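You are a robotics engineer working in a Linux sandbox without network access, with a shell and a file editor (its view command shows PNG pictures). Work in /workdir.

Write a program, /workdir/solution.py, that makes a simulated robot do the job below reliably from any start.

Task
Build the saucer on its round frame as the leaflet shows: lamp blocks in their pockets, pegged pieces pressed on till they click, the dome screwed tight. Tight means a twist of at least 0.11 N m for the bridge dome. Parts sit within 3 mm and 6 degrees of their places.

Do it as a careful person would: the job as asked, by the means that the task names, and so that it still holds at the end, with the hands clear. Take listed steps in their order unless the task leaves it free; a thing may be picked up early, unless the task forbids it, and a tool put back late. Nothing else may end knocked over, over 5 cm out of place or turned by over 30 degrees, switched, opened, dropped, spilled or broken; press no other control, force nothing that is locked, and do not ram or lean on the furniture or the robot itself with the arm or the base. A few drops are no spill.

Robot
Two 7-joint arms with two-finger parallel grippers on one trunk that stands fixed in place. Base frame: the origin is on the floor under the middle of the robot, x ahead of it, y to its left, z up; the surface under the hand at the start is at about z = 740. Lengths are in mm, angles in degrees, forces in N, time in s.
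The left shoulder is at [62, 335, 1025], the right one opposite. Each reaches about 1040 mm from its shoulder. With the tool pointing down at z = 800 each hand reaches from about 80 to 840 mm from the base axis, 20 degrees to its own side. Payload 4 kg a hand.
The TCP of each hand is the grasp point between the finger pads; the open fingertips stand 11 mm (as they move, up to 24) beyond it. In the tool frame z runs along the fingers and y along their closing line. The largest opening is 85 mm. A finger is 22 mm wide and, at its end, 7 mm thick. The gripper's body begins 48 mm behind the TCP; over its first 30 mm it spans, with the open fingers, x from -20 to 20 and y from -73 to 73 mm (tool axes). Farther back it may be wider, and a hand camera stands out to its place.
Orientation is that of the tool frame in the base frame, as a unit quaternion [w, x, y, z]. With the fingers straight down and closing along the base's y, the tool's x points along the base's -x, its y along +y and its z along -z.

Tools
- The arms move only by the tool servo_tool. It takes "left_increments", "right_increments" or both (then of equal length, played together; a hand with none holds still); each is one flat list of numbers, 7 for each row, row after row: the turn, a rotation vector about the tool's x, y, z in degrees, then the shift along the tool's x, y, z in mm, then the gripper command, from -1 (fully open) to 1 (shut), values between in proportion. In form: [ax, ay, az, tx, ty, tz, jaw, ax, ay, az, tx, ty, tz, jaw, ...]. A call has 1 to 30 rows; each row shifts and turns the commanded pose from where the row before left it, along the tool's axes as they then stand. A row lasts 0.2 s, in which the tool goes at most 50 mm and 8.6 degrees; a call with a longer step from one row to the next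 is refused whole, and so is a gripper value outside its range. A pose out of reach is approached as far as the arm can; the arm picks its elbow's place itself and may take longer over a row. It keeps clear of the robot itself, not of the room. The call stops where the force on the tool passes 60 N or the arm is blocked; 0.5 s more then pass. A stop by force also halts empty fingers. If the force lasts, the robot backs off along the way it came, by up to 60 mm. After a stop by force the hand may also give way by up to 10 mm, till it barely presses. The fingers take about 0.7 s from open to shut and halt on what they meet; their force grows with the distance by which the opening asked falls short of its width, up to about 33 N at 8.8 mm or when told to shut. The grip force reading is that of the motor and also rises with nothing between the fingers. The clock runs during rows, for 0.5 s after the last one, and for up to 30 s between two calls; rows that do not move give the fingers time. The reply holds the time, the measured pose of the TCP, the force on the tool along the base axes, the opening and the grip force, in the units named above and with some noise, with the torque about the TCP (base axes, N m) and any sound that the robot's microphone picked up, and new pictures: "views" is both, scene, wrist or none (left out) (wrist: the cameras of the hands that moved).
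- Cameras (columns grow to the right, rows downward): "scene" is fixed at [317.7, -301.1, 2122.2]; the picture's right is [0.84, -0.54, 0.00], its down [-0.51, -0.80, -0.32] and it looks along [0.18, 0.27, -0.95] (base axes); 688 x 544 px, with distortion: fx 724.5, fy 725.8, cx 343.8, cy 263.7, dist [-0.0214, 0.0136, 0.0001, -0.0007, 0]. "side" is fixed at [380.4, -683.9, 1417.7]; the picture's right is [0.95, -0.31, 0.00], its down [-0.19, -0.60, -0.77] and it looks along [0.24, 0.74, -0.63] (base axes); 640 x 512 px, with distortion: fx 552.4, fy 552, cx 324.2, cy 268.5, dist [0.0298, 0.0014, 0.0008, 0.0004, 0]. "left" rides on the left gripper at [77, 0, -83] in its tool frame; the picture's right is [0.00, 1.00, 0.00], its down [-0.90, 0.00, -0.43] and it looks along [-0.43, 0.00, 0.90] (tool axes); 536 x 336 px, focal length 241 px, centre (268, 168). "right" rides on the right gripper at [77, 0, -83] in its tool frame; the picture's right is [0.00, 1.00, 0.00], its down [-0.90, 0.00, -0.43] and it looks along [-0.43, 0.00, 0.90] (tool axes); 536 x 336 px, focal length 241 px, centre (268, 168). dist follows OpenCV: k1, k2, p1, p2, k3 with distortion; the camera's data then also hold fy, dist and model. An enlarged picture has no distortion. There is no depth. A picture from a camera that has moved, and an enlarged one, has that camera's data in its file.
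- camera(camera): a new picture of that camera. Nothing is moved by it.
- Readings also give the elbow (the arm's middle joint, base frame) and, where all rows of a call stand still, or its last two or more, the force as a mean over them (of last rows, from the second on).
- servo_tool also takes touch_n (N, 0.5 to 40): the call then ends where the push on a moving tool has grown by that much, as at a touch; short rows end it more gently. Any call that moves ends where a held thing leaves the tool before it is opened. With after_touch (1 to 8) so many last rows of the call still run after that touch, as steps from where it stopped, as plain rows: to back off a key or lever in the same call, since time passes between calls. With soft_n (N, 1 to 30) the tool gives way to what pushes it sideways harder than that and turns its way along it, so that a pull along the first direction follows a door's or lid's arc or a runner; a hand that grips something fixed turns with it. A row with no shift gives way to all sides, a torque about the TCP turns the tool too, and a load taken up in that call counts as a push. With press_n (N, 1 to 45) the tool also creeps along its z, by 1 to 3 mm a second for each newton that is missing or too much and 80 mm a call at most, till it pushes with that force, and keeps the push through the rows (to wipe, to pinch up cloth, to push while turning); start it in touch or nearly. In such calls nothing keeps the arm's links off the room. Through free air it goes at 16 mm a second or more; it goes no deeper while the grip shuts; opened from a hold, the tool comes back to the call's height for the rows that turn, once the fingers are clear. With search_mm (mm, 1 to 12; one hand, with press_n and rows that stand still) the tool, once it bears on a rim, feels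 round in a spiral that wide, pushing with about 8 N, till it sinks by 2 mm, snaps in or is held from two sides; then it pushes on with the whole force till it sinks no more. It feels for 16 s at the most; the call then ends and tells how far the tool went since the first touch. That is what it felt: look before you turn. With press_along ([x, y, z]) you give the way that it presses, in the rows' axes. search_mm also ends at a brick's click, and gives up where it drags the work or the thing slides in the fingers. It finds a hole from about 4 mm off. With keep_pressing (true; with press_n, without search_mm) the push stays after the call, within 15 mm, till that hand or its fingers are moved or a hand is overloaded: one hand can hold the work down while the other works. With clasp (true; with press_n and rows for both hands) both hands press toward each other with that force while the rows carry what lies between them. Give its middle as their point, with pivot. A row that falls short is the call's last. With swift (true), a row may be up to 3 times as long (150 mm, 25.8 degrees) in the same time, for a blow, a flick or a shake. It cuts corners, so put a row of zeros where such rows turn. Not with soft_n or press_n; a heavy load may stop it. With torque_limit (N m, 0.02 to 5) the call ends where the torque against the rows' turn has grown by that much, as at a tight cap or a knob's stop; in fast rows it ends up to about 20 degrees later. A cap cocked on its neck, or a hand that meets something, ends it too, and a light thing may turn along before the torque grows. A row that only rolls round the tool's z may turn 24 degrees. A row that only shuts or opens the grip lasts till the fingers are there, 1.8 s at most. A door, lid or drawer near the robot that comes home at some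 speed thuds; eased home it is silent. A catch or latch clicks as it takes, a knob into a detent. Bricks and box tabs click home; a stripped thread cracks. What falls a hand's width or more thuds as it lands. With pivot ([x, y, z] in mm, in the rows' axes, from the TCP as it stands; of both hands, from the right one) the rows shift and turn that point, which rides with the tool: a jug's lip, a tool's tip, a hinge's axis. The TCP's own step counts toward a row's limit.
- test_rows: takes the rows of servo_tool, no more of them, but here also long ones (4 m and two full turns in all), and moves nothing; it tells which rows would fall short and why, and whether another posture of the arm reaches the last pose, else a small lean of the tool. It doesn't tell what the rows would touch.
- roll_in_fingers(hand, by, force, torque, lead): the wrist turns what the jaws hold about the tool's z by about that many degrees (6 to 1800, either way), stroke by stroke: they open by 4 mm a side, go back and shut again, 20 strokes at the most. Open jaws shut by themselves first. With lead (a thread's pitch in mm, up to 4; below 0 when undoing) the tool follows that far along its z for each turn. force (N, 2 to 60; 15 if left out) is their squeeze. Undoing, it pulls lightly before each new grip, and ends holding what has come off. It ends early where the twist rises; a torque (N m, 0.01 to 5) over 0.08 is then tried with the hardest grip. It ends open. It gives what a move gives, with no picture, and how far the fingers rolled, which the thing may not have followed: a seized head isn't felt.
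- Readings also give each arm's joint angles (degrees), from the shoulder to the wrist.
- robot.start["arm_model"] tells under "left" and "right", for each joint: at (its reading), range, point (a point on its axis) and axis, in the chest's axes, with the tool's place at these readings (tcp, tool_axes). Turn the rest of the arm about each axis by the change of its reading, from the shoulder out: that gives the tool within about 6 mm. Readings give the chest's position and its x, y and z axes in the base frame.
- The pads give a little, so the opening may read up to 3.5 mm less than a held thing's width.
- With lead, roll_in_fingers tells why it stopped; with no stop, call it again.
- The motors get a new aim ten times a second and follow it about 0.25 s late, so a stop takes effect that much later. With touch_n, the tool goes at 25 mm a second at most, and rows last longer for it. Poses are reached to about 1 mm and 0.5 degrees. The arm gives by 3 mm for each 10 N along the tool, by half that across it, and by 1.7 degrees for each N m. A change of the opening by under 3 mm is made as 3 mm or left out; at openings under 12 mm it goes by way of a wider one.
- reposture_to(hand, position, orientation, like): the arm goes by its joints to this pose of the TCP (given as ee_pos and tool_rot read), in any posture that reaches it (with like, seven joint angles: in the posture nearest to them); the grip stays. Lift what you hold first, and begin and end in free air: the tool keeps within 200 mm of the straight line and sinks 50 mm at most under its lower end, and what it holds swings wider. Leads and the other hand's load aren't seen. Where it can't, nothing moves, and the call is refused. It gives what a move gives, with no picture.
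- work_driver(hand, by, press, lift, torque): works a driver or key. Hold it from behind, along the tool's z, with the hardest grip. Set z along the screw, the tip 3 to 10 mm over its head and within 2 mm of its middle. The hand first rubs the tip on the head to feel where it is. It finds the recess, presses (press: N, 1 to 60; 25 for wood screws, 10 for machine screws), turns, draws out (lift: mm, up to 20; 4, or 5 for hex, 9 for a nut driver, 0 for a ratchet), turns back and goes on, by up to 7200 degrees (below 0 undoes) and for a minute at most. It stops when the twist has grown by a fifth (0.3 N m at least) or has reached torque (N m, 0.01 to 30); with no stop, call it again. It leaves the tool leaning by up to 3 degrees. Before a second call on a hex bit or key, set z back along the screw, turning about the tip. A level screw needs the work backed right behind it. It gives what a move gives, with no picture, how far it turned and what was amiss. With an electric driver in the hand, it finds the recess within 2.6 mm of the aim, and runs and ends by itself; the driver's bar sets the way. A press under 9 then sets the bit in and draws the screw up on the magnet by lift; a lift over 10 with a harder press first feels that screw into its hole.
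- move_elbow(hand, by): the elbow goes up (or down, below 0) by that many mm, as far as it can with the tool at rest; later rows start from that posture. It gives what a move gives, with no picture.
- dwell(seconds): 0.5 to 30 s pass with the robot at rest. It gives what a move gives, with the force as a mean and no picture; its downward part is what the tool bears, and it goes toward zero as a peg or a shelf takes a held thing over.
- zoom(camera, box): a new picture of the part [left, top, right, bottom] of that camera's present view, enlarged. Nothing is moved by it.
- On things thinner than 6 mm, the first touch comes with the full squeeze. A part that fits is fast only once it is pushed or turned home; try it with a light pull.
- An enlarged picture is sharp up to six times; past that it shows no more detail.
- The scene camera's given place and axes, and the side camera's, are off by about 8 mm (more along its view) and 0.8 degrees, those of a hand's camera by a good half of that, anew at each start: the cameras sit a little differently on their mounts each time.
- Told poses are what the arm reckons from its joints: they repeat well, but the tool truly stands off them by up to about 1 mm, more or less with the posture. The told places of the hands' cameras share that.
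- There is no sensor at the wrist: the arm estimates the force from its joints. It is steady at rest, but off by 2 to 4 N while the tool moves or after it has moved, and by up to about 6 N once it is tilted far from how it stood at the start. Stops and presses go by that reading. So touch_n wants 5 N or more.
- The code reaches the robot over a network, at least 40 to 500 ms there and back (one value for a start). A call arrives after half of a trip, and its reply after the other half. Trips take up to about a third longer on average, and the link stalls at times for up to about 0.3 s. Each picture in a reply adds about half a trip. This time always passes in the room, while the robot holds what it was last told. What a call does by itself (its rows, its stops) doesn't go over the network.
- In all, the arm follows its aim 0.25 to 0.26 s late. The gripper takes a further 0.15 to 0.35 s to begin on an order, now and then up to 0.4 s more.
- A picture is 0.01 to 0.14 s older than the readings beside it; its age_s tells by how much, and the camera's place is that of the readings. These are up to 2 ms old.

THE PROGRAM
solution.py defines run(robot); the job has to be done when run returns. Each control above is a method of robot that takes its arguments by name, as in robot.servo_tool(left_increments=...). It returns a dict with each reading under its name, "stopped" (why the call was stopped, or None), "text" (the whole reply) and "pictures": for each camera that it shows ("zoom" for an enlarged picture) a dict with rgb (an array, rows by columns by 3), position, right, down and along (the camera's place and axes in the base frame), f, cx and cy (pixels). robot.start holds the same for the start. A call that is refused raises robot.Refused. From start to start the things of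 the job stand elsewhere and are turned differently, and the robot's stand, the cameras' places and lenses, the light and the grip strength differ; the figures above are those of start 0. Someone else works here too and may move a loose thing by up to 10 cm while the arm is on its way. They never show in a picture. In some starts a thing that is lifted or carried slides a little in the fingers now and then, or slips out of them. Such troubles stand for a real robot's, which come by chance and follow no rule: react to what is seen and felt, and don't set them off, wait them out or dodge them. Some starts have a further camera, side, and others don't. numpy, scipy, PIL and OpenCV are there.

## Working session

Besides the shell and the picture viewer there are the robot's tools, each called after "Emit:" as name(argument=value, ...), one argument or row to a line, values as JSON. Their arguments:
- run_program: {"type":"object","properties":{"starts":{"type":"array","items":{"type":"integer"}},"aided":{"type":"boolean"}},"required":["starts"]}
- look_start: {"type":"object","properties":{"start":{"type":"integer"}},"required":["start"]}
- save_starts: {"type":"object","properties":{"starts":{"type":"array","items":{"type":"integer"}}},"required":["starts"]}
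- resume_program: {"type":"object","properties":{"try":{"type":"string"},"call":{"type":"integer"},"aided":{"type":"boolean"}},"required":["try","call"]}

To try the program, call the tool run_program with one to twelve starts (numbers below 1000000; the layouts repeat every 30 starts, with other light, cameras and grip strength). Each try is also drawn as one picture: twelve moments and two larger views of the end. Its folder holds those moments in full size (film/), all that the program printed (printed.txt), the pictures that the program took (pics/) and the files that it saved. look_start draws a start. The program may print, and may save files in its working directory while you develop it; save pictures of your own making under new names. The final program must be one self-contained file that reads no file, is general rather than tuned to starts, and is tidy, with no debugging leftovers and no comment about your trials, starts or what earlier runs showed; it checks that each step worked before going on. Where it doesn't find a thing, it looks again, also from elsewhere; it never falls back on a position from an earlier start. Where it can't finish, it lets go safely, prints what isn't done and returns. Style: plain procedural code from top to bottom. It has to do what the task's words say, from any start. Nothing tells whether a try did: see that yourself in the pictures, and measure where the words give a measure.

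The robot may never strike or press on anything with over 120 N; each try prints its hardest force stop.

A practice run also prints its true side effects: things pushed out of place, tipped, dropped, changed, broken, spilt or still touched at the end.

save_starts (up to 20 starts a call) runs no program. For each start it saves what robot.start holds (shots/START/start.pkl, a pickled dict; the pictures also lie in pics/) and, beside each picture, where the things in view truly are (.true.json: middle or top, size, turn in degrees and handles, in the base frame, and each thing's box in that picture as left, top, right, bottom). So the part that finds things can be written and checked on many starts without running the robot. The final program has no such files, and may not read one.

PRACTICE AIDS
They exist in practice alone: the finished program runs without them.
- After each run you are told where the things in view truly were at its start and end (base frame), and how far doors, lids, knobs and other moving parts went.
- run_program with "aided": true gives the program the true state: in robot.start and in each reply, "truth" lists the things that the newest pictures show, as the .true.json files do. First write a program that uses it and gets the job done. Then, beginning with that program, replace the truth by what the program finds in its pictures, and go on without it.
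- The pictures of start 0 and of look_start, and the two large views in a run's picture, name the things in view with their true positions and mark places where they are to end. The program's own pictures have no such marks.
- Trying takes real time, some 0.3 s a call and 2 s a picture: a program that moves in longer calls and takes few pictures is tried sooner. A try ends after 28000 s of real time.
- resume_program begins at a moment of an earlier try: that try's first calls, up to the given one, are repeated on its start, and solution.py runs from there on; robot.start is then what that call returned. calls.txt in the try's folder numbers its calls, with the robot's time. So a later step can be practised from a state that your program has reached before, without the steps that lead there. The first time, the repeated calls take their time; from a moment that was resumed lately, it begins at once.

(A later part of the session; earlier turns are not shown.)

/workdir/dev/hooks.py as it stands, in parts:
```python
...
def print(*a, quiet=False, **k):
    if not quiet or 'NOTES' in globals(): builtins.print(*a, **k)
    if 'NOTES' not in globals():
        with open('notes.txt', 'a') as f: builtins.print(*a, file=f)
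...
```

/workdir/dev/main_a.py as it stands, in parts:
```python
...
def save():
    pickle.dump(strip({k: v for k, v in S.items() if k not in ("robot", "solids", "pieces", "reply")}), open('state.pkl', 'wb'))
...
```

Emit:
run_program(
  starts=[3012,3043,3074,3105,3136,3167,3198,3229,3260,3291,3322,3353],
)

```text
start 3012: the program ran to its end; ended at 1296 s after 593 calls; force stops 0; side effects: none; picture: runs/041_start3012/film.png
truly, at the start (base frame, mm): window lamp block middle [369.0, 16.0, 756.0], turned 129.0 degrees; window lamp block middle [332.0, -19.0, 756.0], turned -84.0 degrees; window lamp block middle [316.0, 48.0, 746.0], turned 55.0 degrees; window lamp block middle [363.0, -57.0, 756.0], turned 151.0 degrees; window lamp block middle [331.0, -226.0, 756.0], turned 63.0 degrees; window lamp block middle [394.0, -193.0, 756.0], turned 20.0 degrees; bridge tower middle [544.0, -302.0, 768.0], turned -123.0 degrees; red hatch deck panel middle [488.0, 274.0, 757.0], turned -126.0 degrees; yellow hatch deck panel middle [368.0, 470.0, 757.0], turned 2.0 degrees; blue hatch deck panel middle [593.0, 472.0, 757.0], turned -12.0 degrees; green hatch deck panel middle [456.0, 428.0, 757.0], turned -91.0 degrees; orange hatch deck panel middle [650.0, 336.0, 757.0], turned -140.0 degrees; black hatch deck panel middle [334.0, 313.0, 757.0], turned -115.0 degrees; purple band hull piece middle [587.0, -155.0, 764.0], turned -155.0 degrees; white band hull piece middle [348.0, -126.0, 764.0], turned -161.0 degrees; teal band hull piece middle [487.0, -155.0, 764.0], turned -22.0 degrees
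truly, at the end (base frame, mm): window lamp block middle [438.0, 16.0, 759.0], turned 118.0 degrees; window lamp block middle [593.0, 121.0, 759.0], turned -50.0 degrees; window lamp block middle [510.0, -33.0, 759.0], turned -6.0 degrees; window lamp block middle [437.0, 104.0, 759.0], turned -118.0 degrees; window lamp block middle [511.0, 154.0, 759.0], turned 6.0 degrees; window lamp block middle [593.0, 0.0, 759.0], turned 50.0 degrees; bridge tower middle [521.0, 60.0, 776.0], turned -128.0 degrees; red hatch deck panel middle [591.0, 122.0, 765.0], turned -90.0 degrees; yellow hatch deck panel middle [510.0, 149.0, 766.0], turned -90.0 degrees; blue hatch deck panel middle [442.0, 109.0, 765.0], turned -90.0 degrees; green hatch deck panel middle [442.0, 12.0, 765.0], turned -90.0 degrees; orange hatch deck panel middle [510.0, -28.0, 765.0], turned -90.0 degrees; black hatch deck panel middle [592.0, -1.0, 765.0], turned -90.0 degrees; purple band hull piece middle [535.0, 99.0, 773.0], turned -90.0 degrees; white band hull piece middle [477.0, 60.0, 772.0], turned -90.0 degrees; teal band hull piece middle [536.0, 22.0, 772.0], turned -90.0 degrees
tower: it is no longer where it was
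The saucer is built.

start 3043: the program ran to its end; ended at 1516 s after 673 calls; force stops 0; side effects: none; picture: runs/041_start3043/film.png
truly, at the start (base frame, mm): window lamp block middle [530.0, -47.0, 756.0], turned -101.0 degrees; window lamp block middle [523.0, -12.0, 756.0], turned 28.0 degrees; window lamp block middle [487.0, -100.0, 756.0], turned -68.0 degrees; window lamp block middle [469.0, -8.0, 744.0], turned -103.0 degrees; window lamp block middle [534.0, -170.0, 756.0], turned -177.0 degrees; window lamp block middle [493.0, -166.0, 756.0], turned 154.0 degrees; bridge tower middle [659.0, -282.0, 768.0], turned -11.0 degrees; red hatch deck panel middle [638.0, 224.0, 757.0], turned -126.0 degrees; yellow hatch deck panel middle [535.0, 363.0, 757.0], turned 178.0 degrees; blue hatch deck panel middle [810.0, 355.0, 755.0], turned -37.0 degrees; green hatch deck panel middle [636.0, 368.0, 757.0], turned 64.0 degrees; orange hatch deck panel middle [731.0, 221.0, 757.0], turned 8.0 degrees; black hatch deck panel middle [540.0, 220.0, 757.0], turned -53.0 degrees; purple band hull piece middle [854.0, -298.0, 754.0], turned 31.0 degrees; white band hull piece middle [493.0, -273.0, 764.0], turned 116.0 degrees; teal band hull piece middle [671.0, -192.0, 764.0], turned 84.0 degrees
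truly, at the end (base frame, mm): window lamp block middle [743.0, 71.0, 759.0], turned 130.0 degrees; window lamp block middle [661.0, 104.0, 759.0], turned 6.0 degrees; window lamp block middle [661.0, -84.0, 759.0], turned -6.0 degrees; window lamp block middle [588.0, -34.0, 759.0], turned -62.0 degrees; window lamp block middle [743.0, -50.0, 759.0], turned -130.0 degrees; window lamp block middle [587.0, 55.0, 759.0], turned -118.0 degrees; bridge tower middle [671.0, 10.0, 776.0], turned 169.0 degrees; red hatch deck panel middle [741.0, 72.0, 766.0], turned -90.0 degrees; yellow hatch deck panel middle [660.0, 98.0, 765.0], turned -90.0 degrees; blue hatch deck panel middle [592.0, 59.0, 765.0], turned -90.0 degrees; green hatch deck panel middle [592.0, -39.0, 765.0], turned -90.0 degrees; orange hatch deck panel middle [660.0, -78.0, 766.0], turned -90.0 degrees; black hatch deck panel middle [742.0, -51.0, 765.0], turned -90.0 degrees; purple band hull piece middle [686.0, 49.0, 772.0], turned -90.0 degrees; white band hull piece middle [627.0, 10.0, 772.0], turned -90.0 degrees; teal band hull piece middle [686.0, -28.0, 772.0], turned -90.0 degrees
purple hull: it can't be made out in the fingers
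The saucer is built.

start 3074: the program ran to its end; ended at 1493 s after 670 calls; force stops 0; side effects: none; picture: runs/041_start3074/film.png
truly, at the start (base frame, mm): window lamp block middle [491.0, 339.0, 756.0], turned 141.0 degrees; window lamp block middle [433.0, 331.0, 756.0], turned -168.0 degrees; window lamp block middle [469.0, 42.0, 756.0], turned 140.0 degrees; window lamp block middle [430.0, 57.0, 756.0], turned 63.0 degrees; window lamp block middle [411.0, -43.0, 744.0], turned -131.0 degrees; window lamp block middle [417.0, -14.0, 746.0], turned 67.0 degrees; bridge tower middle [630.0, -386.0, 768.0], turned 176.0 degrees; red hatch deck panel middle [588.0, 224.0, 757.0], turned -126.0 degrees; yellow hatch deck panel middle [456.0, 432.0, 757.0], turned -142.0 degrees; blue hatch deck panel middle [756.0, 361.0, 756.0], turned 40.0 degrees; green hatch deck panel middle [615.0, 407.0, 757.0], turned 163.0 degrees; orange hatch deck panel middle [778.0, 203.0, 748.0], turned -165.0 degrees; black hatch deck panel middle [439.0, 242.0, 757.0], turned -117.0 degrees; purple band hull piece middle [687.0, -205.0, 764.0], turned -155.0 degrees; white band hull piece middle [483.0, -189.0, 764.0], turned -98.0 degrees; teal band hull piece middle [587.0, -205.0, 764.0], turned -22.0 degrees
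truly, at the end (base frame, mm): window lamp block middle [607.0, 104.0, 759.0], turned -173.0 degrees; window lamp block middle [534.0, 53.0, 759.0], turned -117.0 degrees; window lamp block middle [690.0, 72.0, 759.0], turned 131.0 degrees; window lamp block middle [692.0, -49.0, 759.0], turned 51.0 degrees; window lamp block middle [536.0, -36.0, 759.0], turned 119.0 degrees; window lamp block middle [610.0, -84.0, 759.0], turned 175.0 degrees; bridge tower middle [619.0, 11.0, 776.0], turned 177.0 degrees; red hatch deck panel middle [688.0, 73.0, 765.0], turned -89.0 degrees; yellow hatch deck panel middle [606.0, 98.0, 765.0], turned -89.0 degrees; blue hatch deck panel middle [538.0, 57.0, 765.0], turned -89.0 degrees; green hatch deck panel middle [541.0, -40.0, 765.0], turned -89.0 degrees; orange hatch deck panel middle [610.0, -78.0, 765.0], turned -89.0 degrees; black hatch deck panel middle [691.0, -50.0, 765.0], turned -89.0 degrees; purple band hull piece middle [633.0, 49.0, 772.0], turned -89.0 degrees; white band hull piece middle [575.0, 9.0, 773.0], turned -89.0 degrees; teal band hull piece middle [634.0, -28.0, 772.0], turned -89.0 degrees
black panel: it does not lie right in the fingers
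dome: it slipped out of the fingers
The saucer is built.

start 3105: the program ran to its end; ended at 1363 s after 647 calls; force stops 0; side effects: none; picture: runs/041_start3105/film.png
truly, at the start (base frame, mm): window lamp block middle [483.0, 54.0, 756.0], turned 24.0 degrees; window lamp block middle [525.0, 0.0, 756.0], turned 71.0 degrees; window lamp block middle [515.0, 141.0, 756.0], turned -158.0 degrees; window lamp block middle [484.0, 26.0, 756.0], turned -168.0 degrees; window lamp block middle [471.0, -214.0, 753.0], turned -146.0 degrees; window lamp block middle [506.0, -45.0, 756.0], turned 0.0 degrees; bridge tower middle [730.0, -280.0, 768.0], turned -164.0 degrees; red hatch deck panel middle [616.0, 267.0, 757.0], turned 87.0 degrees; yellow hatch deck panel middle [535.0, 413.0, 757.0], turned 178.0 degrees; blue hatch deck panel middle [810.0, 439.0, 755.0], turned -105.0 degrees; green hatch deck panel middle [647.0, 406.0, 757.0], turned 95.0 degrees; orange hatch deck panel middle [769.0, 309.0, 757.0], turned -175.0 degrees; black hatch deck panel middle [484.0, 254.0, 757.0], turned -32.0 degrees; purple band hull piece middle [789.0, -136.0, 764.0], turned 141.0 degrees; white band hull piece middle [540.0, -154.0, 764.0], turned 87.0 degrees; teal band hull piece middle [637.0, -155.0, 764.0], turned -22.0 degrees
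truly, at the end (base frame, mm): window lamp block middle [660.0, -34.0, 759.0], turned -6.0 degrees; window lamp block middle [588.0, 105.0, 759.0], turned 62.0 degrees; window lamp block middle [661.0, 154.0, 759.0], turned -175.0 degrees; window lamp block middle [742.0, -1.0, 759.0], turned -130.0 degrees; window lamp block middle [587.0, 16.0, 759.0], turned 117.0 degrees; window lamp block middle [743.0, 120.0, 759.0], turned -50.0 degrees; bridge tower middle [670.0, 60.0, 776.0], turned -134.0 degrees; red hatch deck panel middle [742.0, 121.0, 766.0], turned -90.0 degrees; yellow hatch deck panel middle [660.0, 148.0, 766.0], turned -90.0 degrees; blue hatch deck panel middle [592.0, 109.0, 765.0], turned -90.0 degrees; green hatch deck panel middle [591.0, 12.0, 765.0], turned -90.0 degrees; orange hatch deck panel middle [659.0, -28.0, 765.0], turned -90.0 degrees; black hatch deck panel middle [741.0, -2.0, 766.0], turned -90.0 degrees; purple band hull piece middle [685.0, 99.0, 772.0], turned -90.0 degrees; white band hull piece middle [627.0, 60.0, 773.0], turned -90.0 degrees; teal band hull piece middle [685.0, 22.0, 772.0], turned -90.0 degrees
The saucer is built.

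start 3136: the program ran to its end; ended at 1701 s after 642 calls; force stops 0; side effects: none; picture: runs/041_start3136/film.png
truly, at the start (base frame, mm): window lamp block middle [430.0, 206.0, 756.0], turned -1.0 degrees; window lamp block middle [454.0, 15.0, 756.0], turned -142.0 degrees; window lamp block middle [435.0, -117.0, 756.0], turned -31.0 degrees; window lamp block middle [431.0, -167.0, 756.0], turned -32.0 degrees; window lamp block middle [419.0, -224.0, 746.0], turned 109.0 degrees; window lamp block middle [459.0, -71.0, 756.0], turned 66.0 degrees; bridge tower middle [649.0, -466.0, 768.0], turned -28.0 degrees; red hatch deck panel middle [588.0, 124.0, 757.0], turned -126.0 degrees; yellow hatch deck panel middle [443.0, 299.0, 757.0], turned 28.0 degrees; blue hatch deck panel middle [777.0, 263.0, 754.0], turned -20.0 degrees; green hatch deck panel middle [586.0, 268.0, 757.0], turned 64.0 degrees; orange hatch deck panel middle [681.0, 120.0, 757.0], turned 8.0 degrees; black hatch deck panel middle [490.0, 120.0, 757.0], turned -53.0 degrees; purple band hull piece middle [717.0, -318.0, 764.0], turned 92.0 degrees; white band hull piece middle [489.0, -305.0, 764.0], turned 87.0 degrees; teal band hull piece middle [587.0, -305.0, 764.0], turned -22.0 degrees
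truly, at the end (base frame, mm): window lamp block middle [610.0, 3.0, 759.0], turned 6.0 degrees; window lamp block middle [692.0, -151.0, 759.0], turned -130.0 degrees; window lamp block middle [692.0, -30.0, 759.0], turned -50.0 degrees; window lamp block middle [537.0, -46.0, 759.0], turned 62.0 degrees; window lamp block middle [537.0, -135.0, 759.0], turned 118.0 degrees; window lamp block middle [610.0, -184.0, 759.0], turned -7.0 degrees; bridge tower middle [620.0, -91.0, 776.0], turned -27.0 degrees; red hatch deck panel middle [691.0, -29.0, 765.0], turned -90.0 degrees; yellow hatch deck panel middle [609.0, -2.0, 766.0], turned -90.0 degrees; blue hatch deck panel middle [541.0, -42.0, 766.0], turned -90.0 degrees; green hatch deck panel middle [541.0, -139.0, 766.0], turned -90.0 degrees; orange hatch deck panel middle [609.0, -179.0, 766.0], turned -90.0 degrees; black hatch deck panel middle [691.0, -152.0, 765.0], turned -90.0 degrees; purple band hull piece middle [635.0, -52.0, 773.0], turned -90.0 degrees; white band hull piece middle [577.0, -90.0, 773.0], turned -90.0 degrees; teal band hull piece middle [635.0, -129.0, 772.0], turned -90.0 degrees
The saucer is built.

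start 3167: the program ran to its end; ended at 1452 s after 626 calls; force stops 0; side effects: none; picture: runs/041_start3167/film.png
truly, at the start (base frame, mm): window lamp block middle [279.0, 82.0, 756.0], turned 90.0 degrees; window lamp block middle [314.0, -102.0, 756.0], turned 89.0 degrees; window lamp block middle [330.0, -147.0, 756.0], turned -88.0 degrees; window lamp block middle [294.0, 45.0, 756.0], turned -55.0 degrees; window lamp block middle [285.0, -209.0, 756.0], turned 45.0 degrees; window lamp block middle [271.0, -271.0, 752.0], turned -158.0 degrees; bridge tower middle [495.0, -390.0, 768.0], turned -90.0 degrees; red hatch deck panel middle [438.0, 174.0, 757.0], turned -126.0 degrees; yellow hatch deck panel middle [328.0, 320.0, 757.0], turned -8.0 degrees; blue hatch deck panel middle [626.0, 301.0, 754.0], turned 0.0 degrees; green hatch deck panel middle [436.0, 318.0, 757.0], turned 64.0 degrees; orange hatch deck panel middle [571.0, 158.0, 757.0], turned 157.0 degrees; black hatch deck panel middle [340.0, 170.0, 757.0], turned -53.0 degrees; purple band hull piece middle [591.0, -282.0, 764.0], turned 156.0 degrees; white band hull piece middle [340.0, -255.0, 764.0], turned 87.0 degrees; teal band hull piece middle [471.0, -270.0, 764.0], turned -32.0 degrees
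truly, at the end (base frame, mm): window lamp block middle [460.0, -133.0, 759.0], turned 173.0 degrees; window lamp block middle [542.0, -101.0, 759.0], turned 50.0 degrees; window lamp block middle [542.0, 21.0, 759.0], turned -50.0 degrees; window lamp block middle [387.0, 5.0, 759.0], turned 62.0 degrees; window lamp block middle [461.0, 54.0, 759.0], turned 5.0 degrees; window lamp block middle [387.0, -84.0, 759.0], turned 118.0 degrees; bridge tower middle [469.0, -40.0, 776.0], turned -90.0 degrees; red hatch deck panel middle [541.0, 22.0, 765.0], turned -90.0 degrees; yellow hatch deck panel middle [460.0, 49.0, 766.0], turned -90.0 degrees; blue hatch deck panel middle [391.0, 9.0, 766.0], turned -90.0 degrees; green hatch deck panel middle [391.0, -88.0, 766.0], turned -90.0 degrees; orange hatch deck panel middle [459.0, -128.0, 765.0], turned -90.0 degrees; black hatch deck panel middle [541.0, -102.0, 765.0], turned -90.0 degrees; purple band hull piece middle [485.0, -1.0, 772.0], turned -90.0 degrees; white band hull piece middle [427.0, -40.0, 772.0], turned -90.0 degrees; teal band hull piece middle [485.0, -78.0, 772.0], turned -90.0 degrees
lamp: the hand did not get there
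red panel: it does not lie right in the fingers
The saucer is built.

start 3198: the program ran to its end; ended at 1504 s after 613 calls; force stops 0; side effects: none; picture: runs/041_start3198/film.png
truly, at the start (base frame, mm): window lamp block middle [356.0, 65.0, 756.0], turned 0.0 degrees; window lamp block middle [376.0, 23.0, 756.0], turned 131.0 degrees; window lamp block middle [333.0, 26.0, 756.0], turned 26.0 degrees; window lamp block middle [319.0, -71.0, 752.0], turned 19.0 degrees; window lamp block middle [361.0, -26.0, 756.0], turned -157.0 degrees; window lamp block middle [319.0, -126.0, 752.0], turned -38.0 degrees; bridge tower middle [545.0, -390.0, 768.0], turned -90.0 degrees; red hatch deck panel middle [488.0, 174.0, 757.0], turned -126.0 degrees; yellow hatch deck panel middle [347.0, 321.0, 757.0], turned -156.0 degrees; blue hatch deck panel middle [672.0, 326.0, 754.0], turned 75.0 degrees; green hatch deck panel middle [486.0, 318.0, 757.0], turned 64.0 degrees; orange hatch deck panel middle [634.0, 184.0, 757.0], turned 18.0 degrees; black hatch deck panel middle [390.0, 170.0, 757.0], turned -53.0 degrees; purple band hull piece middle [610.0, -236.0, 764.0], turned -156.0 degrees; white band hull piece middle [317.0, -378.0, 761.0], turned -85.0 degrees; teal band hull piece middle [404.0, -242.0, 764.0], turned 156.0 degrees
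truly, at the end (base frame, mm): window lamp block middle [511.0, 54.0, 759.0], turned 6.0 degrees; window lamp block middle [593.0, 20.0, 759.0], turned 130.0 degrees; window lamp block middle [593.0, -101.0, 759.0], turned 50.0 degrees; window lamp block middle [510.0, -133.0, 759.0], turned -6.0 degrees; window lamp block middle [437.0, 4.0, 759.0], turned -118.0 degrees; window lamp block middle [438.0, -84.0, 759.0], turned -62.0 degrees; bridge tower middle [521.0, -40.0, 776.0], turned 90.0 degrees; red hatch deck panel middle [592.0, 21.0, 765.0], turned -90.0 degrees; yellow hatch deck panel middle [510.0, 48.0, 765.0], turned -90.0 degrees; blue hatch deck panel middle [442.0, 8.0, 765.0], turned -90.0 degrees; green hatch deck panel middle [442.0, -89.0, 765.0], turned -90.0 degrees; orange hatch deck panel middle [510.0, -128.0, 766.0], turned -90.0 degrees; black hatch deck panel middle [591.0, -102.0, 765.0], turned -90.0 degrees; purple band hull piece middle [535.0, -2.0, 772.0], turned -90.0 degrees; white band hull piece middle [477.0, -40.0, 773.0], turned -90.0 degrees; teal band hull piece middle [536.0, -79.0, 772.0], turned -90.0 degrees
green panel: it slipped out of the fingers
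The saucer is built.

start 3229: the program ran to its end; ended at 1276 s after 613 calls; force stops 0; side effects: none; picture: runs/041_start3229/film.png
truly, at the start (base frame, mm): window lamp block middle [456.0, 165.0, 756.0], turned 0.0 degrees; window lamp block middle [435.0, 197.0, 756.0], turned -175.0 degrees; window lamp block middle [403.0, 1.0, 744.0], turned -65.0 degrees; window lamp block middle [470.0, -66.0, 756.0], turned 103.0 degrees; window lamp block middle [429.0, -195.0, 756.0], turned -176.0 degrees; window lamp block middle [458.0, 78.0, 756.0], turned 92.0 degrees; bridge tower middle [643.0, -350.0, 768.0], turned -174.0 degrees; red hatch deck panel middle [588.0, 274.0, 757.0], turned -126.0 degrees; yellow hatch deck panel middle [426.0, 463.0, 755.0], turned -169.0 degrees; blue hatch deck panel middle [723.0, 444.0, 757.0], turned 144.0 degrees; green hatch deck panel middle [553.0, 465.0, 757.0], turned 165.0 degrees; orange hatch deck panel middle [754.0, 268.0, 756.0], turned 100.0 degrees; black hatch deck panel middle [448.0, 292.0, 757.0], turned 148.0 degrees; purple band hull piece middle [687.0, -155.0, 764.0], turned -155.0 degrees; white band hull piece middle [490.0, -154.0, 764.0], turned 87.0 degrees; teal band hull piece middle [587.0, -155.0, 764.0], turned -22.0 degrees
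truly, at the end (base frame, mm): window lamp block middle [693.0, 120.0, 759.0], turned -50.0 degrees; window lamp block middle [611.0, 154.0, 759.0], turned -174.0 degrees; window lamp block middle [537.0, 16.0, 759.0], turned 118.0 degrees; window lamp block middle [611.0, -34.0, 759.0], turned 174.0 degrees; window lamp block middle [693.0, 0.0, 759.0], turned -130.0 degrees; window lamp block middle [537.0, 105.0, 759.0], turned -118.0 degrees; bridge tower middle [621.0, 60.0, 776.0], turned -174.0 degrees; red hatch deck panel middle [691.0, 122.0, 765.0], turned -90.0 degrees; yellow hatch deck panel middle [610.0, 148.0, 765.0], turned -90.0 degrees; blue hatch deck panel middle [542.0, 109.0, 765.0], turned -90.0 degrees; green hatch deck panel middle [542.0, 11.0, 765.0], turned -90.0 degrees; orange hatch deck panel middle [610.0, -28.0, 765.0], turned -90.0 degrees; black hatch deck panel middle [691.0, -2.0, 765.0], turned -90.0 degrees; purple band hull piece middle [635.0, 99.0, 772.0], turned -90.0 degrees; white band hull piece middle [577.0, 60.0, 773.0], turned -90.0 degrees; teal band hull piece middle [636.0, 22.0, 772.0], turned -90.0 degrees
The saucer is built.

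start 3260: the program ran to its end; ended at 1401 s after 659 calls; force stops 0; side effects: none; picture: runs/041_start3260/film.png
truly, at the start (base frame, mm): window lamp block middle [365.0, 153.0, 756.0], turned -115.0 degrees; window lamp block middle [317.0, 58.0, 746.0], turned -110.0 degrees; window lamp block middle [317.0, 151.0, 744.0], turned -91.0 degrees; window lamp block middle [329.0, 110.0, 756.0], turned 63.0 degrees; window lamp block middle [364.0, -55.0, 756.0], turned -21.0 degrees; window lamp block middle [317.0, -93.0, 744.0], turned 89.0 degrees; bridge tower middle [562.0, -379.0, 764.0], turned 170.0 degrees; red hatch deck panel middle [488.0, 274.0, 757.0], turned -126.0 degrees; yellow hatch deck panel middle [385.0, 413.0, 757.0], turned 178.0 degrees; blue hatch deck panel middle [619.0, 426.0, 757.0], turned 54.0 degrees; green hatch deck panel middle [486.0, 418.0, 757.0], turned 64.0 degrees; orange hatch deck panel middle [663.0, 283.0, 754.0], turned 170.0 degrees; black hatch deck panel middle [390.0, 270.0, 757.0], turned -53.0 degrees; purple band hull piece middle [647.0, -116.0, 764.0], turned -80.0 degrees; white band hull piece middle [351.0, -205.0, 764.0], turned 174.0 degrees; teal band hull piece middle [500.0, -141.0, 764.0], turned 59.0 degrees
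truly, at the end (base frame, mm): window lamp block middle [511.0, 154.0, 759.0], turned -174.0 degrees; window lamp block middle [592.0, -1.0, 759.0], turned -130.0 degrees; window lamp block middle [511.0, -33.0, 759.0], turned -6.0 degrees; window lamp block middle [592.0, 121.0, 759.0], turned -50.0 degrees; window lamp block middle [438.0, 105.0, 759.0], turned 62.0 degrees; window lamp block middle [437.0, 16.0, 759.0], turned -62.0 degrees; bridge tower middle [521.0, 60.0, 776.0], turned -103.0 degrees; red hatch deck panel middle [591.0, 122.0, 765.0], turned -90.0 degrees; yellow hatch deck panel middle [510.0, 149.0, 765.0], turned -90.0 degrees; blue hatch deck panel middle [442.0, 109.0, 766.0], turned -90.0 degrees; green hatch deck panel middle [441.0, 12.0, 765.0], turned -90.0 degrees; orange hatch deck panel middle [509.0, -28.0, 765.0], turned -90.0 degrees; black hatch deck panel middle [591.0, -1.0, 765.0], turned -90.0 degrees; purple band hull piece middle [536.0, 99.0, 773.0], turned -90.0 degrees; white band hull piece middle [477.0, 60.0, 772.0], turned -90.0 degrees; teal band hull piece middle [535.0, 22.0, 772.0], turned -90.0 degrees
The saucer is built.

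start 3291: the program ran to its end; ended at 1304 s after 572 calls; force stops 0; side effects: none; picture: runs/041_start3291/film.png
truly, at the start (base frame, mm): window lamp block middle [502.0, 420.0, 756.0], turned 19.0 degrees; window lamp block middle [330.0, 136.0, 756.0], turned -75.0 degrees; window lamp block middle [375.0, 118.0, 756.0], turned 15.0 degrees; window lamp block middle [332.0, -224.0, 756.0], turned 174.0 degrees; window lamp block middle [379.0, 218.0, 756.0], turned -100.0 degrees; window lamp block middle [337.0, 4.0, 756.0], turned -89.0 degrees; bridge tower middle [545.0, -240.0, 768.0], turned -90.0 degrees; red hatch deck panel middle [488.0, 324.0, 757.0], turned -126.0 degrees; yellow hatch deck panel middle [343.0, 516.0, 757.0], turned 140.0 degrees; blue hatch deck panel middle [633.0, 479.0, 757.0], turned 176.0 degrees; green hatch deck panel middle [507.0, 537.0, 756.0], turned -155.0 degrees; orange hatch deck panel middle [581.0, 320.0, 757.0], turned 8.0 degrees; black hatch deck panel middle [390.0, 320.0, 757.0], turned -53.0 degrees; purple band hull piece middle [638.0, -77.0, 764.0], turned -77.0 degrees; white band hull piece middle [379.0, -85.0, 764.0], turned -73.0 degrees; teal band hull piece middle [487.0, -105.0, 764.0], turned -22.0 degrees
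truly, at the end (base frame, mm): window lamp block middle [593.0, 171.0, 759.0], turned -50.0 degrees; window lamp block middle [437.0, 66.0, 759.0], turned -62.0 degrees; window lamp block middle [511.0, 17.0, 759.0], turned -6.0 degrees; window lamp block middle [438.0, 155.0, 759.0], turned -118.0 degrees; window lamp block middle [511.0, 203.0, 759.0], turned -175.0 degrees; window lamp block middle [593.0, 49.0, 759.0], turned 50.0 degrees; bridge tower middle [520.0, 109.0, 776.0], turned -90.0 degrees; red hatch deck panel middle [591.0, 172.0, 765.0], turned -90.0 degrees; yellow hatch deck panel middle [510.0, 198.0, 766.0], turned -90.0 degrees; blue hatch deck panel middle [442.0, 158.0, 766.0], turned -90.0 degrees; green hatch deck panel middle [442.0, 62.0, 766.0], turned -90.0 degrees; orange hatch deck panel middle [509.0, 22.0, 765.0], turned -90.0 degrees; black hatch deck panel middle [591.0, 48.0, 765.0], turned -90.0 degrees; purple band hull piece middle [536.0, 148.0, 772.0], turned -90.0 degrees; white band hull piece middle [477.0, 110.0, 772.0], turned -90.0 degrees; teal band hull piece middle [536.0, 72.0, 772.0], turned -90.0 degrees
The saucer is built.

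start 3322: the program ran to its end; ended at 1430 s after 615 calls; force stops 0; side effects: none; picture: runs/041_start3322/film.png
truly, at the start (base frame, mm): window lamp block middle [437.0, 66.0, 756.0], turned 30.0 degrees; window lamp block middle [456.0, 23.0, 756.0], turned 0.0 degrees; window lamp block middle [419.0, 7.0, 746.0], turned -105.0 degrees; window lamp block middle [463.0, -44.0, 756.0], turned 48.0 degrees; window lamp block middle [412.0, -230.0, 746.0], turned -128.0 degrees; window lamp block middle [413.0, -301.0, 744.0], turned 50.0 degrees; bridge tower middle [492.0, -431.0, 768.0], turned -166.0 degrees; red hatch deck panel middle [588.0, 174.0, 757.0], turned -126.0 degrees; yellow hatch deck panel middle [434.0, 378.0, 753.0], turned 129.0 degrees; blue hatch deck panel middle [772.0, 303.0, 754.0], turned 165.0 degrees; green hatch deck panel middle [568.0, 326.0, 757.0], turned -92.0 degrees; orange hatch deck panel middle [681.0, 170.0, 757.0], turned 8.0 degrees; black hatch deck panel middle [442.0, 189.0, 757.0], turned 130.0 degrees; purple band hull piece middle [811.0, -366.0, 754.0], turned -112.0 degrees; white band hull piece middle [489.0, -255.0, 764.0], turned 87.0 degrees; teal band hull piece middle [587.0, -255.0, 764.0], turned -22.0 degrees
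truly, at the end (base frame, mm): window lamp block middle [537.0, 4.0, 759.0], turned 62.0 degrees; window lamp block middle [692.0, -101.0, 759.0], turned 50.0 degrees; window lamp block middle [610.0, -134.0, 759.0], turned 174.0 degrees; window lamp block middle [693.0, 20.0, 759.0], turned -50.0 degrees; window lamp block middle [610.0, 54.0, 759.0], turned -174.0 degrees; window lamp block middle [537.0, -85.0, 759.0], turned -62.0 degrees; bridge tower middle [620.0, -39.0, 776.0], turned -166.0 degrees; red hatch deck panel middle [691.0, 22.0, 765.0], turned -90.0 degrees; yellow hatch deck panel middle [609.0, 48.0, 766.0], turned -90.0 degrees; blue hatch deck panel middle [542.0, 9.0, 766.0], turned -90.0 degrees; green hatch deck panel middle [541.0, -88.0, 766.0], turned -90.0 degrees; orange hatch deck panel middle [610.0, -128.0, 766.0], turned -90.0 degrees; black hatch deck panel middle [691.0, -102.0, 766.0], turned -90.0 degrees; purple band hull piece middle [635.0, -2.0, 772.0], turned -90.0 degrees; white band hull piece middle [577.0, -40.0, 772.0], turned -90.0 degrees; teal band hull piece middle [636.0, -78.0, 772.0], turned -90.0 degrees
The saucer is built.

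start 3353: the program ran to its end; ended at 1586 s after 781 calls; force stops 0; side effects: none; picture: runs/041_start3353/film.png
truly, at the start (base frame, mm): window lamp block middle [351.0, 109.0, 744.0], turned 50.0 degrees; window lamp block middle [427.0, 177.0, 756.0], turned 50.0 degrees; window lamp block middle [364.0, 3.0, 744.0], turned -104.0 degrees; window lamp block middle [369.0, 348.0, 744.0], turned 88.0 degrees; window lamp block middle [367.0, -272.0, 751.0], turned -21.0 degrees; window lamp block middle [353.0, 63.0, 744.0], turned 59.0 degrees; bridge tower middle [571.0, -296.0, 768.0], turned 111.0 degrees; red hatch deck panel middle [538.0, 274.0, 757.0], turned -126.0 degrees; yellow hatch deck panel middle [407.0, 454.0, 757.0], turned 113.0 degrees; blue hatch deck panel middle [687.0, 467.0, 757.0], turned -113.0 degrees; green hatch deck panel middle [536.0, 418.0, 757.0], turned 64.0 degrees; orange hatch deck panel middle [675.0, 317.0, 757.0], turned -67.0 degrees; black hatch deck panel middle [385.0, 264.0, 757.0], turned -11.0 degrees; purple band hull piece middle [677.0, -245.0, 764.0], turned -84.0 degrees; white band hull piece middle [419.0, -171.0, 764.0], turned 72.0 degrees; teal band hull piece middle [537.0, -155.0, 764.0], turned -22.0 degrees
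truly, at the end (base frame, mm): window lamp block middle [642.0, 0.0, 759.0], turned -130.0 degrees; window lamp block middle [561.0, 154.0, 759.0], turned 6.0 degrees; window lamp block middle [560.0, -34.0, 759.0], turned -6.0 degrees; window lamp block middle [487.0, 16.0, 759.0], turned 118.0 degrees; window lamp block middle [487.0, 104.0, 759.0], turned -118.0 degrees; window lamp block middle [642.0, 121.0, 759.0], turned -50.0 degrees; bridge tower middle [570.0, 61.0, 776.0], turned 111.0 degrees; red hatch deck panel middle [641.0, 122.0, 765.0], turned -90.0 degrees; yellow hatch deck panel middle [559.0, 148.0, 765.0], turned -90.0 degrees; blue hatch deck panel middle [491.0, 109.0, 765.0], turned -90.0 degrees; green hatch deck panel middle [492.0, 11.0, 765.0], turned -90.0 degrees; orange hatch deck panel middle [560.0, -28.0, 765.0], turned -90.0 degrees; black hatch deck panel middle [641.0, -2.0, 765.0], turned -90.0 degrees; purple band hull piece middle [585.0, 99.0, 772.0], turned -90.0 degrees; white band hull piece middle [527.0, 60.0, 772.0], turned -90.0 degrees; teal band hull piece middle [586.0, 22.0, 772.0], turned -90.0 degrees
lamp: it does not sit right
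lamp: it is no longer where it was
yellow panel: it does not lie right in the fingers
The saucer is built.
```

```bash
cd /workdir && ls runs/041_start3012 runs/041_start3012/film; head -c 1500 runs/041_start3012/calls.txt; echo; grep -n roll_in runs/041_start3012/calls.txt | head; cat runs/041_start3012/printed.txt; python3 -c "
from PIL import Image
print(Image.open('runs/041_start3012/film.png').size)"; ls runs/041_start3012/pics | tail -8
```

```text
runs/041_start3012:
calls.txt
film
film.png
pics
printed.txt
solution.py

runs/041_start3012/film:
00_0s.png
01_51s.png
02_87s.png
03_153s.png
04_215s.png
05_302s.png
06_422s.png
07_587s.png
08_803s.png
09_941s.png
10_1105s.png
11_1296s.png
1 7.3 s servo_tool
2 9.3 s move_elbow
3 16.0 s servo_tool
4 16.8 s servo_tool
5 16.9 s zoom
6 17.1 s zoom
7 20.6 s servo_tool
8 20.7 s zoom
9 20.8 s zoom
10 23.1 s servo_tool
11 23.2 s zoom
12 23.4 s zoom
13 26.2 s servo_tool
14 31.1 s servo_tool
15 31.2 s zoom
16 31.3 s zoom
17 34.8 s servo_tool
18 34.9 s zoom
19 35.1 s zoom
20 37.4 s servo_tool
21 37.5 s zoom
22 37.7 s zoom
23 40.4 s servo_tool
24 50.7 s servo_tool
25 50.8 s zoom
26 53.4 s servo_tool
27 53.5 s zoom
28 57.4 s servo_tool
29 57.5 s zoom
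30 58.9 s move_elbow
31 61.1 s servo_tool
32 61.2 s zoom
33 63.3 s move_elbow
34 67.2 s servo_tool
35 67.3 s zoom
36 69.4 s move_elbow
37 72.0 s servo_tool
38 72.1 s zoom
39 74.9 s servo_tool
40 76.8 s move_elbow
41 78.7 s servo_tool
42 78.8 s zoom
43 80.0 s move_elbow
44 82.2 s servo_tool
45 82.3 s zoom
46 86.8 s servo_tool
47 98.9 s servo_tool
48 99.0 s zoom
49 101.5 s servo_tool
50 101.6 s zoom
51 105.5 s servo_tool
52 105.6 s zoom
53 107.9 s servo_tool
54 108.0 s zoom
55 111.9 s servo_tool
56 112.0 s zoom
57 114.5 s servo_tool
58 114.8 s zoom
59 118.7 s servo_tool
60 118.8 s zoom
61 121.7 s move_elbow
62 124.0 s servo_tool
63 124.1 s zoom
64 129.4 s servo_tool
65 152.8 s servo_tool
66 152.9 s zoom
67 156.6 s servo_tool
68 156.7 s zoom
69 160.8 s servo_tool
70 160.9 s zoom
71 163.7 s servo_tool
72 163.8 s zoom
73 167.2 s servo_tool
74 167.3 s zoom
75 170.0 s servo_tool
76 170.1 s zoom
77 174.3 s servo_tool
78 174.4 s zoom
79 177.8 s servo_tool
80 177.9 s zoom
81 180.0 s move
552:552 1105.3 s roll_in_fingers
554:554 1139.0 s roll_in_fingers
556:556 1172.8 s roll_in_fingers
558:558 1196.1 s roll_in_fingers
560:560 1224.3 s roll_in_fingers
562:562 1237.7 s roll_in_fingers
tower: it is no longer where it was
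The saucer is built.
(1280, 1000)
638_zoom.json
638_zoom.png
644_zoom.json
644_zoom.png
646_zoom.json
646_zoom.png
648_zoom.json
648_zoom.png
```

View /workdir/runs/041_start3074/film.png

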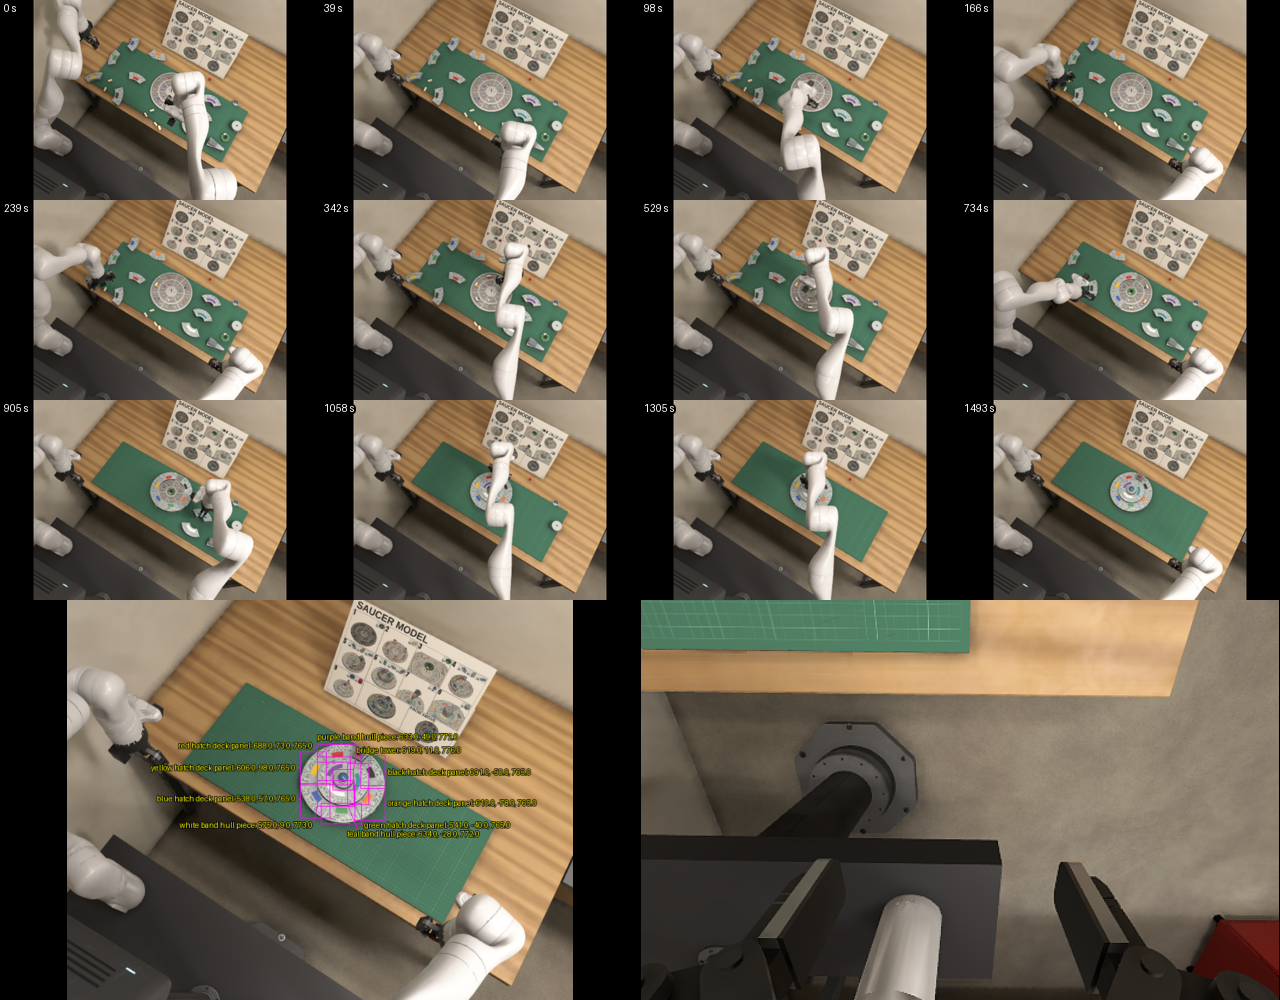

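```bash
cd /workdir && cat > dev/ends.py <<'EOF'
import sys, glob, os, json
import numpy as np
from PIL import Image, ImageDraw
run = sys.argv[1]
dirs = sorted(glob.glob(f'runs/{run}_start*'))
W, H = 400, 251
for part, off in (('last', -1),):
    out = Image.new('RGB', (4 * W, ((len(dirs) + 3) // 4) * H))
    for i, d in enumerate(dirs):
        pics = sorted(glob.glob(d + '/pics/*.png'), key=lambda p: int(os.path.basename(p).split('_')[0]))
        im = Image.open(pics[off]).convert('RGB').resize((W, H)); ImageDraw.Draw(im).text((4, 4), d[-9:], fill='yellow')
        out.paste(im, (i % 4 * W, i // 4 * H))
    out.save(f'v/ends_{run}_{part}.png')
# picture that follows the last roll_in_fingers call
out = Image.new('RGB', (4 * W, ((len(dirs) + 3) // 4) * H))
for i, d in enumerate(dirs):
    calls = [l.split() for l in open(d + '/calls.txt')]
    rolls = [k for k, c in enumerate(calls) if c[3] == 'roll_in_fingers']
    nz = sum(c[3] == 'zoom' for c in calls[:rolls[-1]])
    pics = sorted(glob.glob(d + '/pics/*zoom.png'), key=lambda p: int(os.path.basename(p).split('_')[0]))
    back = sum(c[3] == 'zoom' for c in calls[rolls[-1]:])
    im = Image.open(pics[-back]).convert('RGB').resize((W, H)); ImageDraw.Draw(im).text((4, 4), d[-9:], fill='yellow')
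    out.paste(im, (i % 4 * W, i // 4 * H))
    t = [float(calls[k][1]) - float(calls[k - 1][1]) for k in rolls]
    print(d, 'rolls', np.round(t).tolist())
out.save(f'v/ends_{run}_dome.png')
EOF
python3 dev/ends.py 041
```

```text
runs/041_start3012 rolls [32.0, 33.0, 33.0, 22.0, 27.0, 12.0]
runs/041_start3043 rolls [32.0, 33.0, 32.0, 22.0, 27.0, 12.0]
runs/041_start3074 rolls [32.0, 33.0, 23.0, 32.0, 27.0, 12.0]
runs/041_start3105 rolls [22.0, 22.0, 32.0, 32.0, 28.0, 12.0]
runs/041_start3136 rolls [34.0, 34.0, 23.0, 33.0, 28.0, 12.0]
runs/041_start3167 rolls [32.0, 23.0, 32.0, 33.0, 28.0, 12.0]
runs/041_start3198 rolls [32.0, 33.0, 23.0, 32.0, 28.0, 13.0]
runs/041_start3229 rolls [31.0, 32.0, 33.0, 22.0, 27.0, 12.0]
runs/041_start3260 rolls [33.0, 22.0, 32.0, 33.0, 27.0, 12.0]
runs/041_start3291 rolls [32.0, 33.0, 22.0, 32.0, 28.0, 12.0]
runs/041_start3322 rolls [32.0, 33.0, 23.0, 32.0, 27.0, 13.0]
runs/041_start3353 rolls [32.0, 23.0, 33.0, 32.0, 27.0, 12.0]
```

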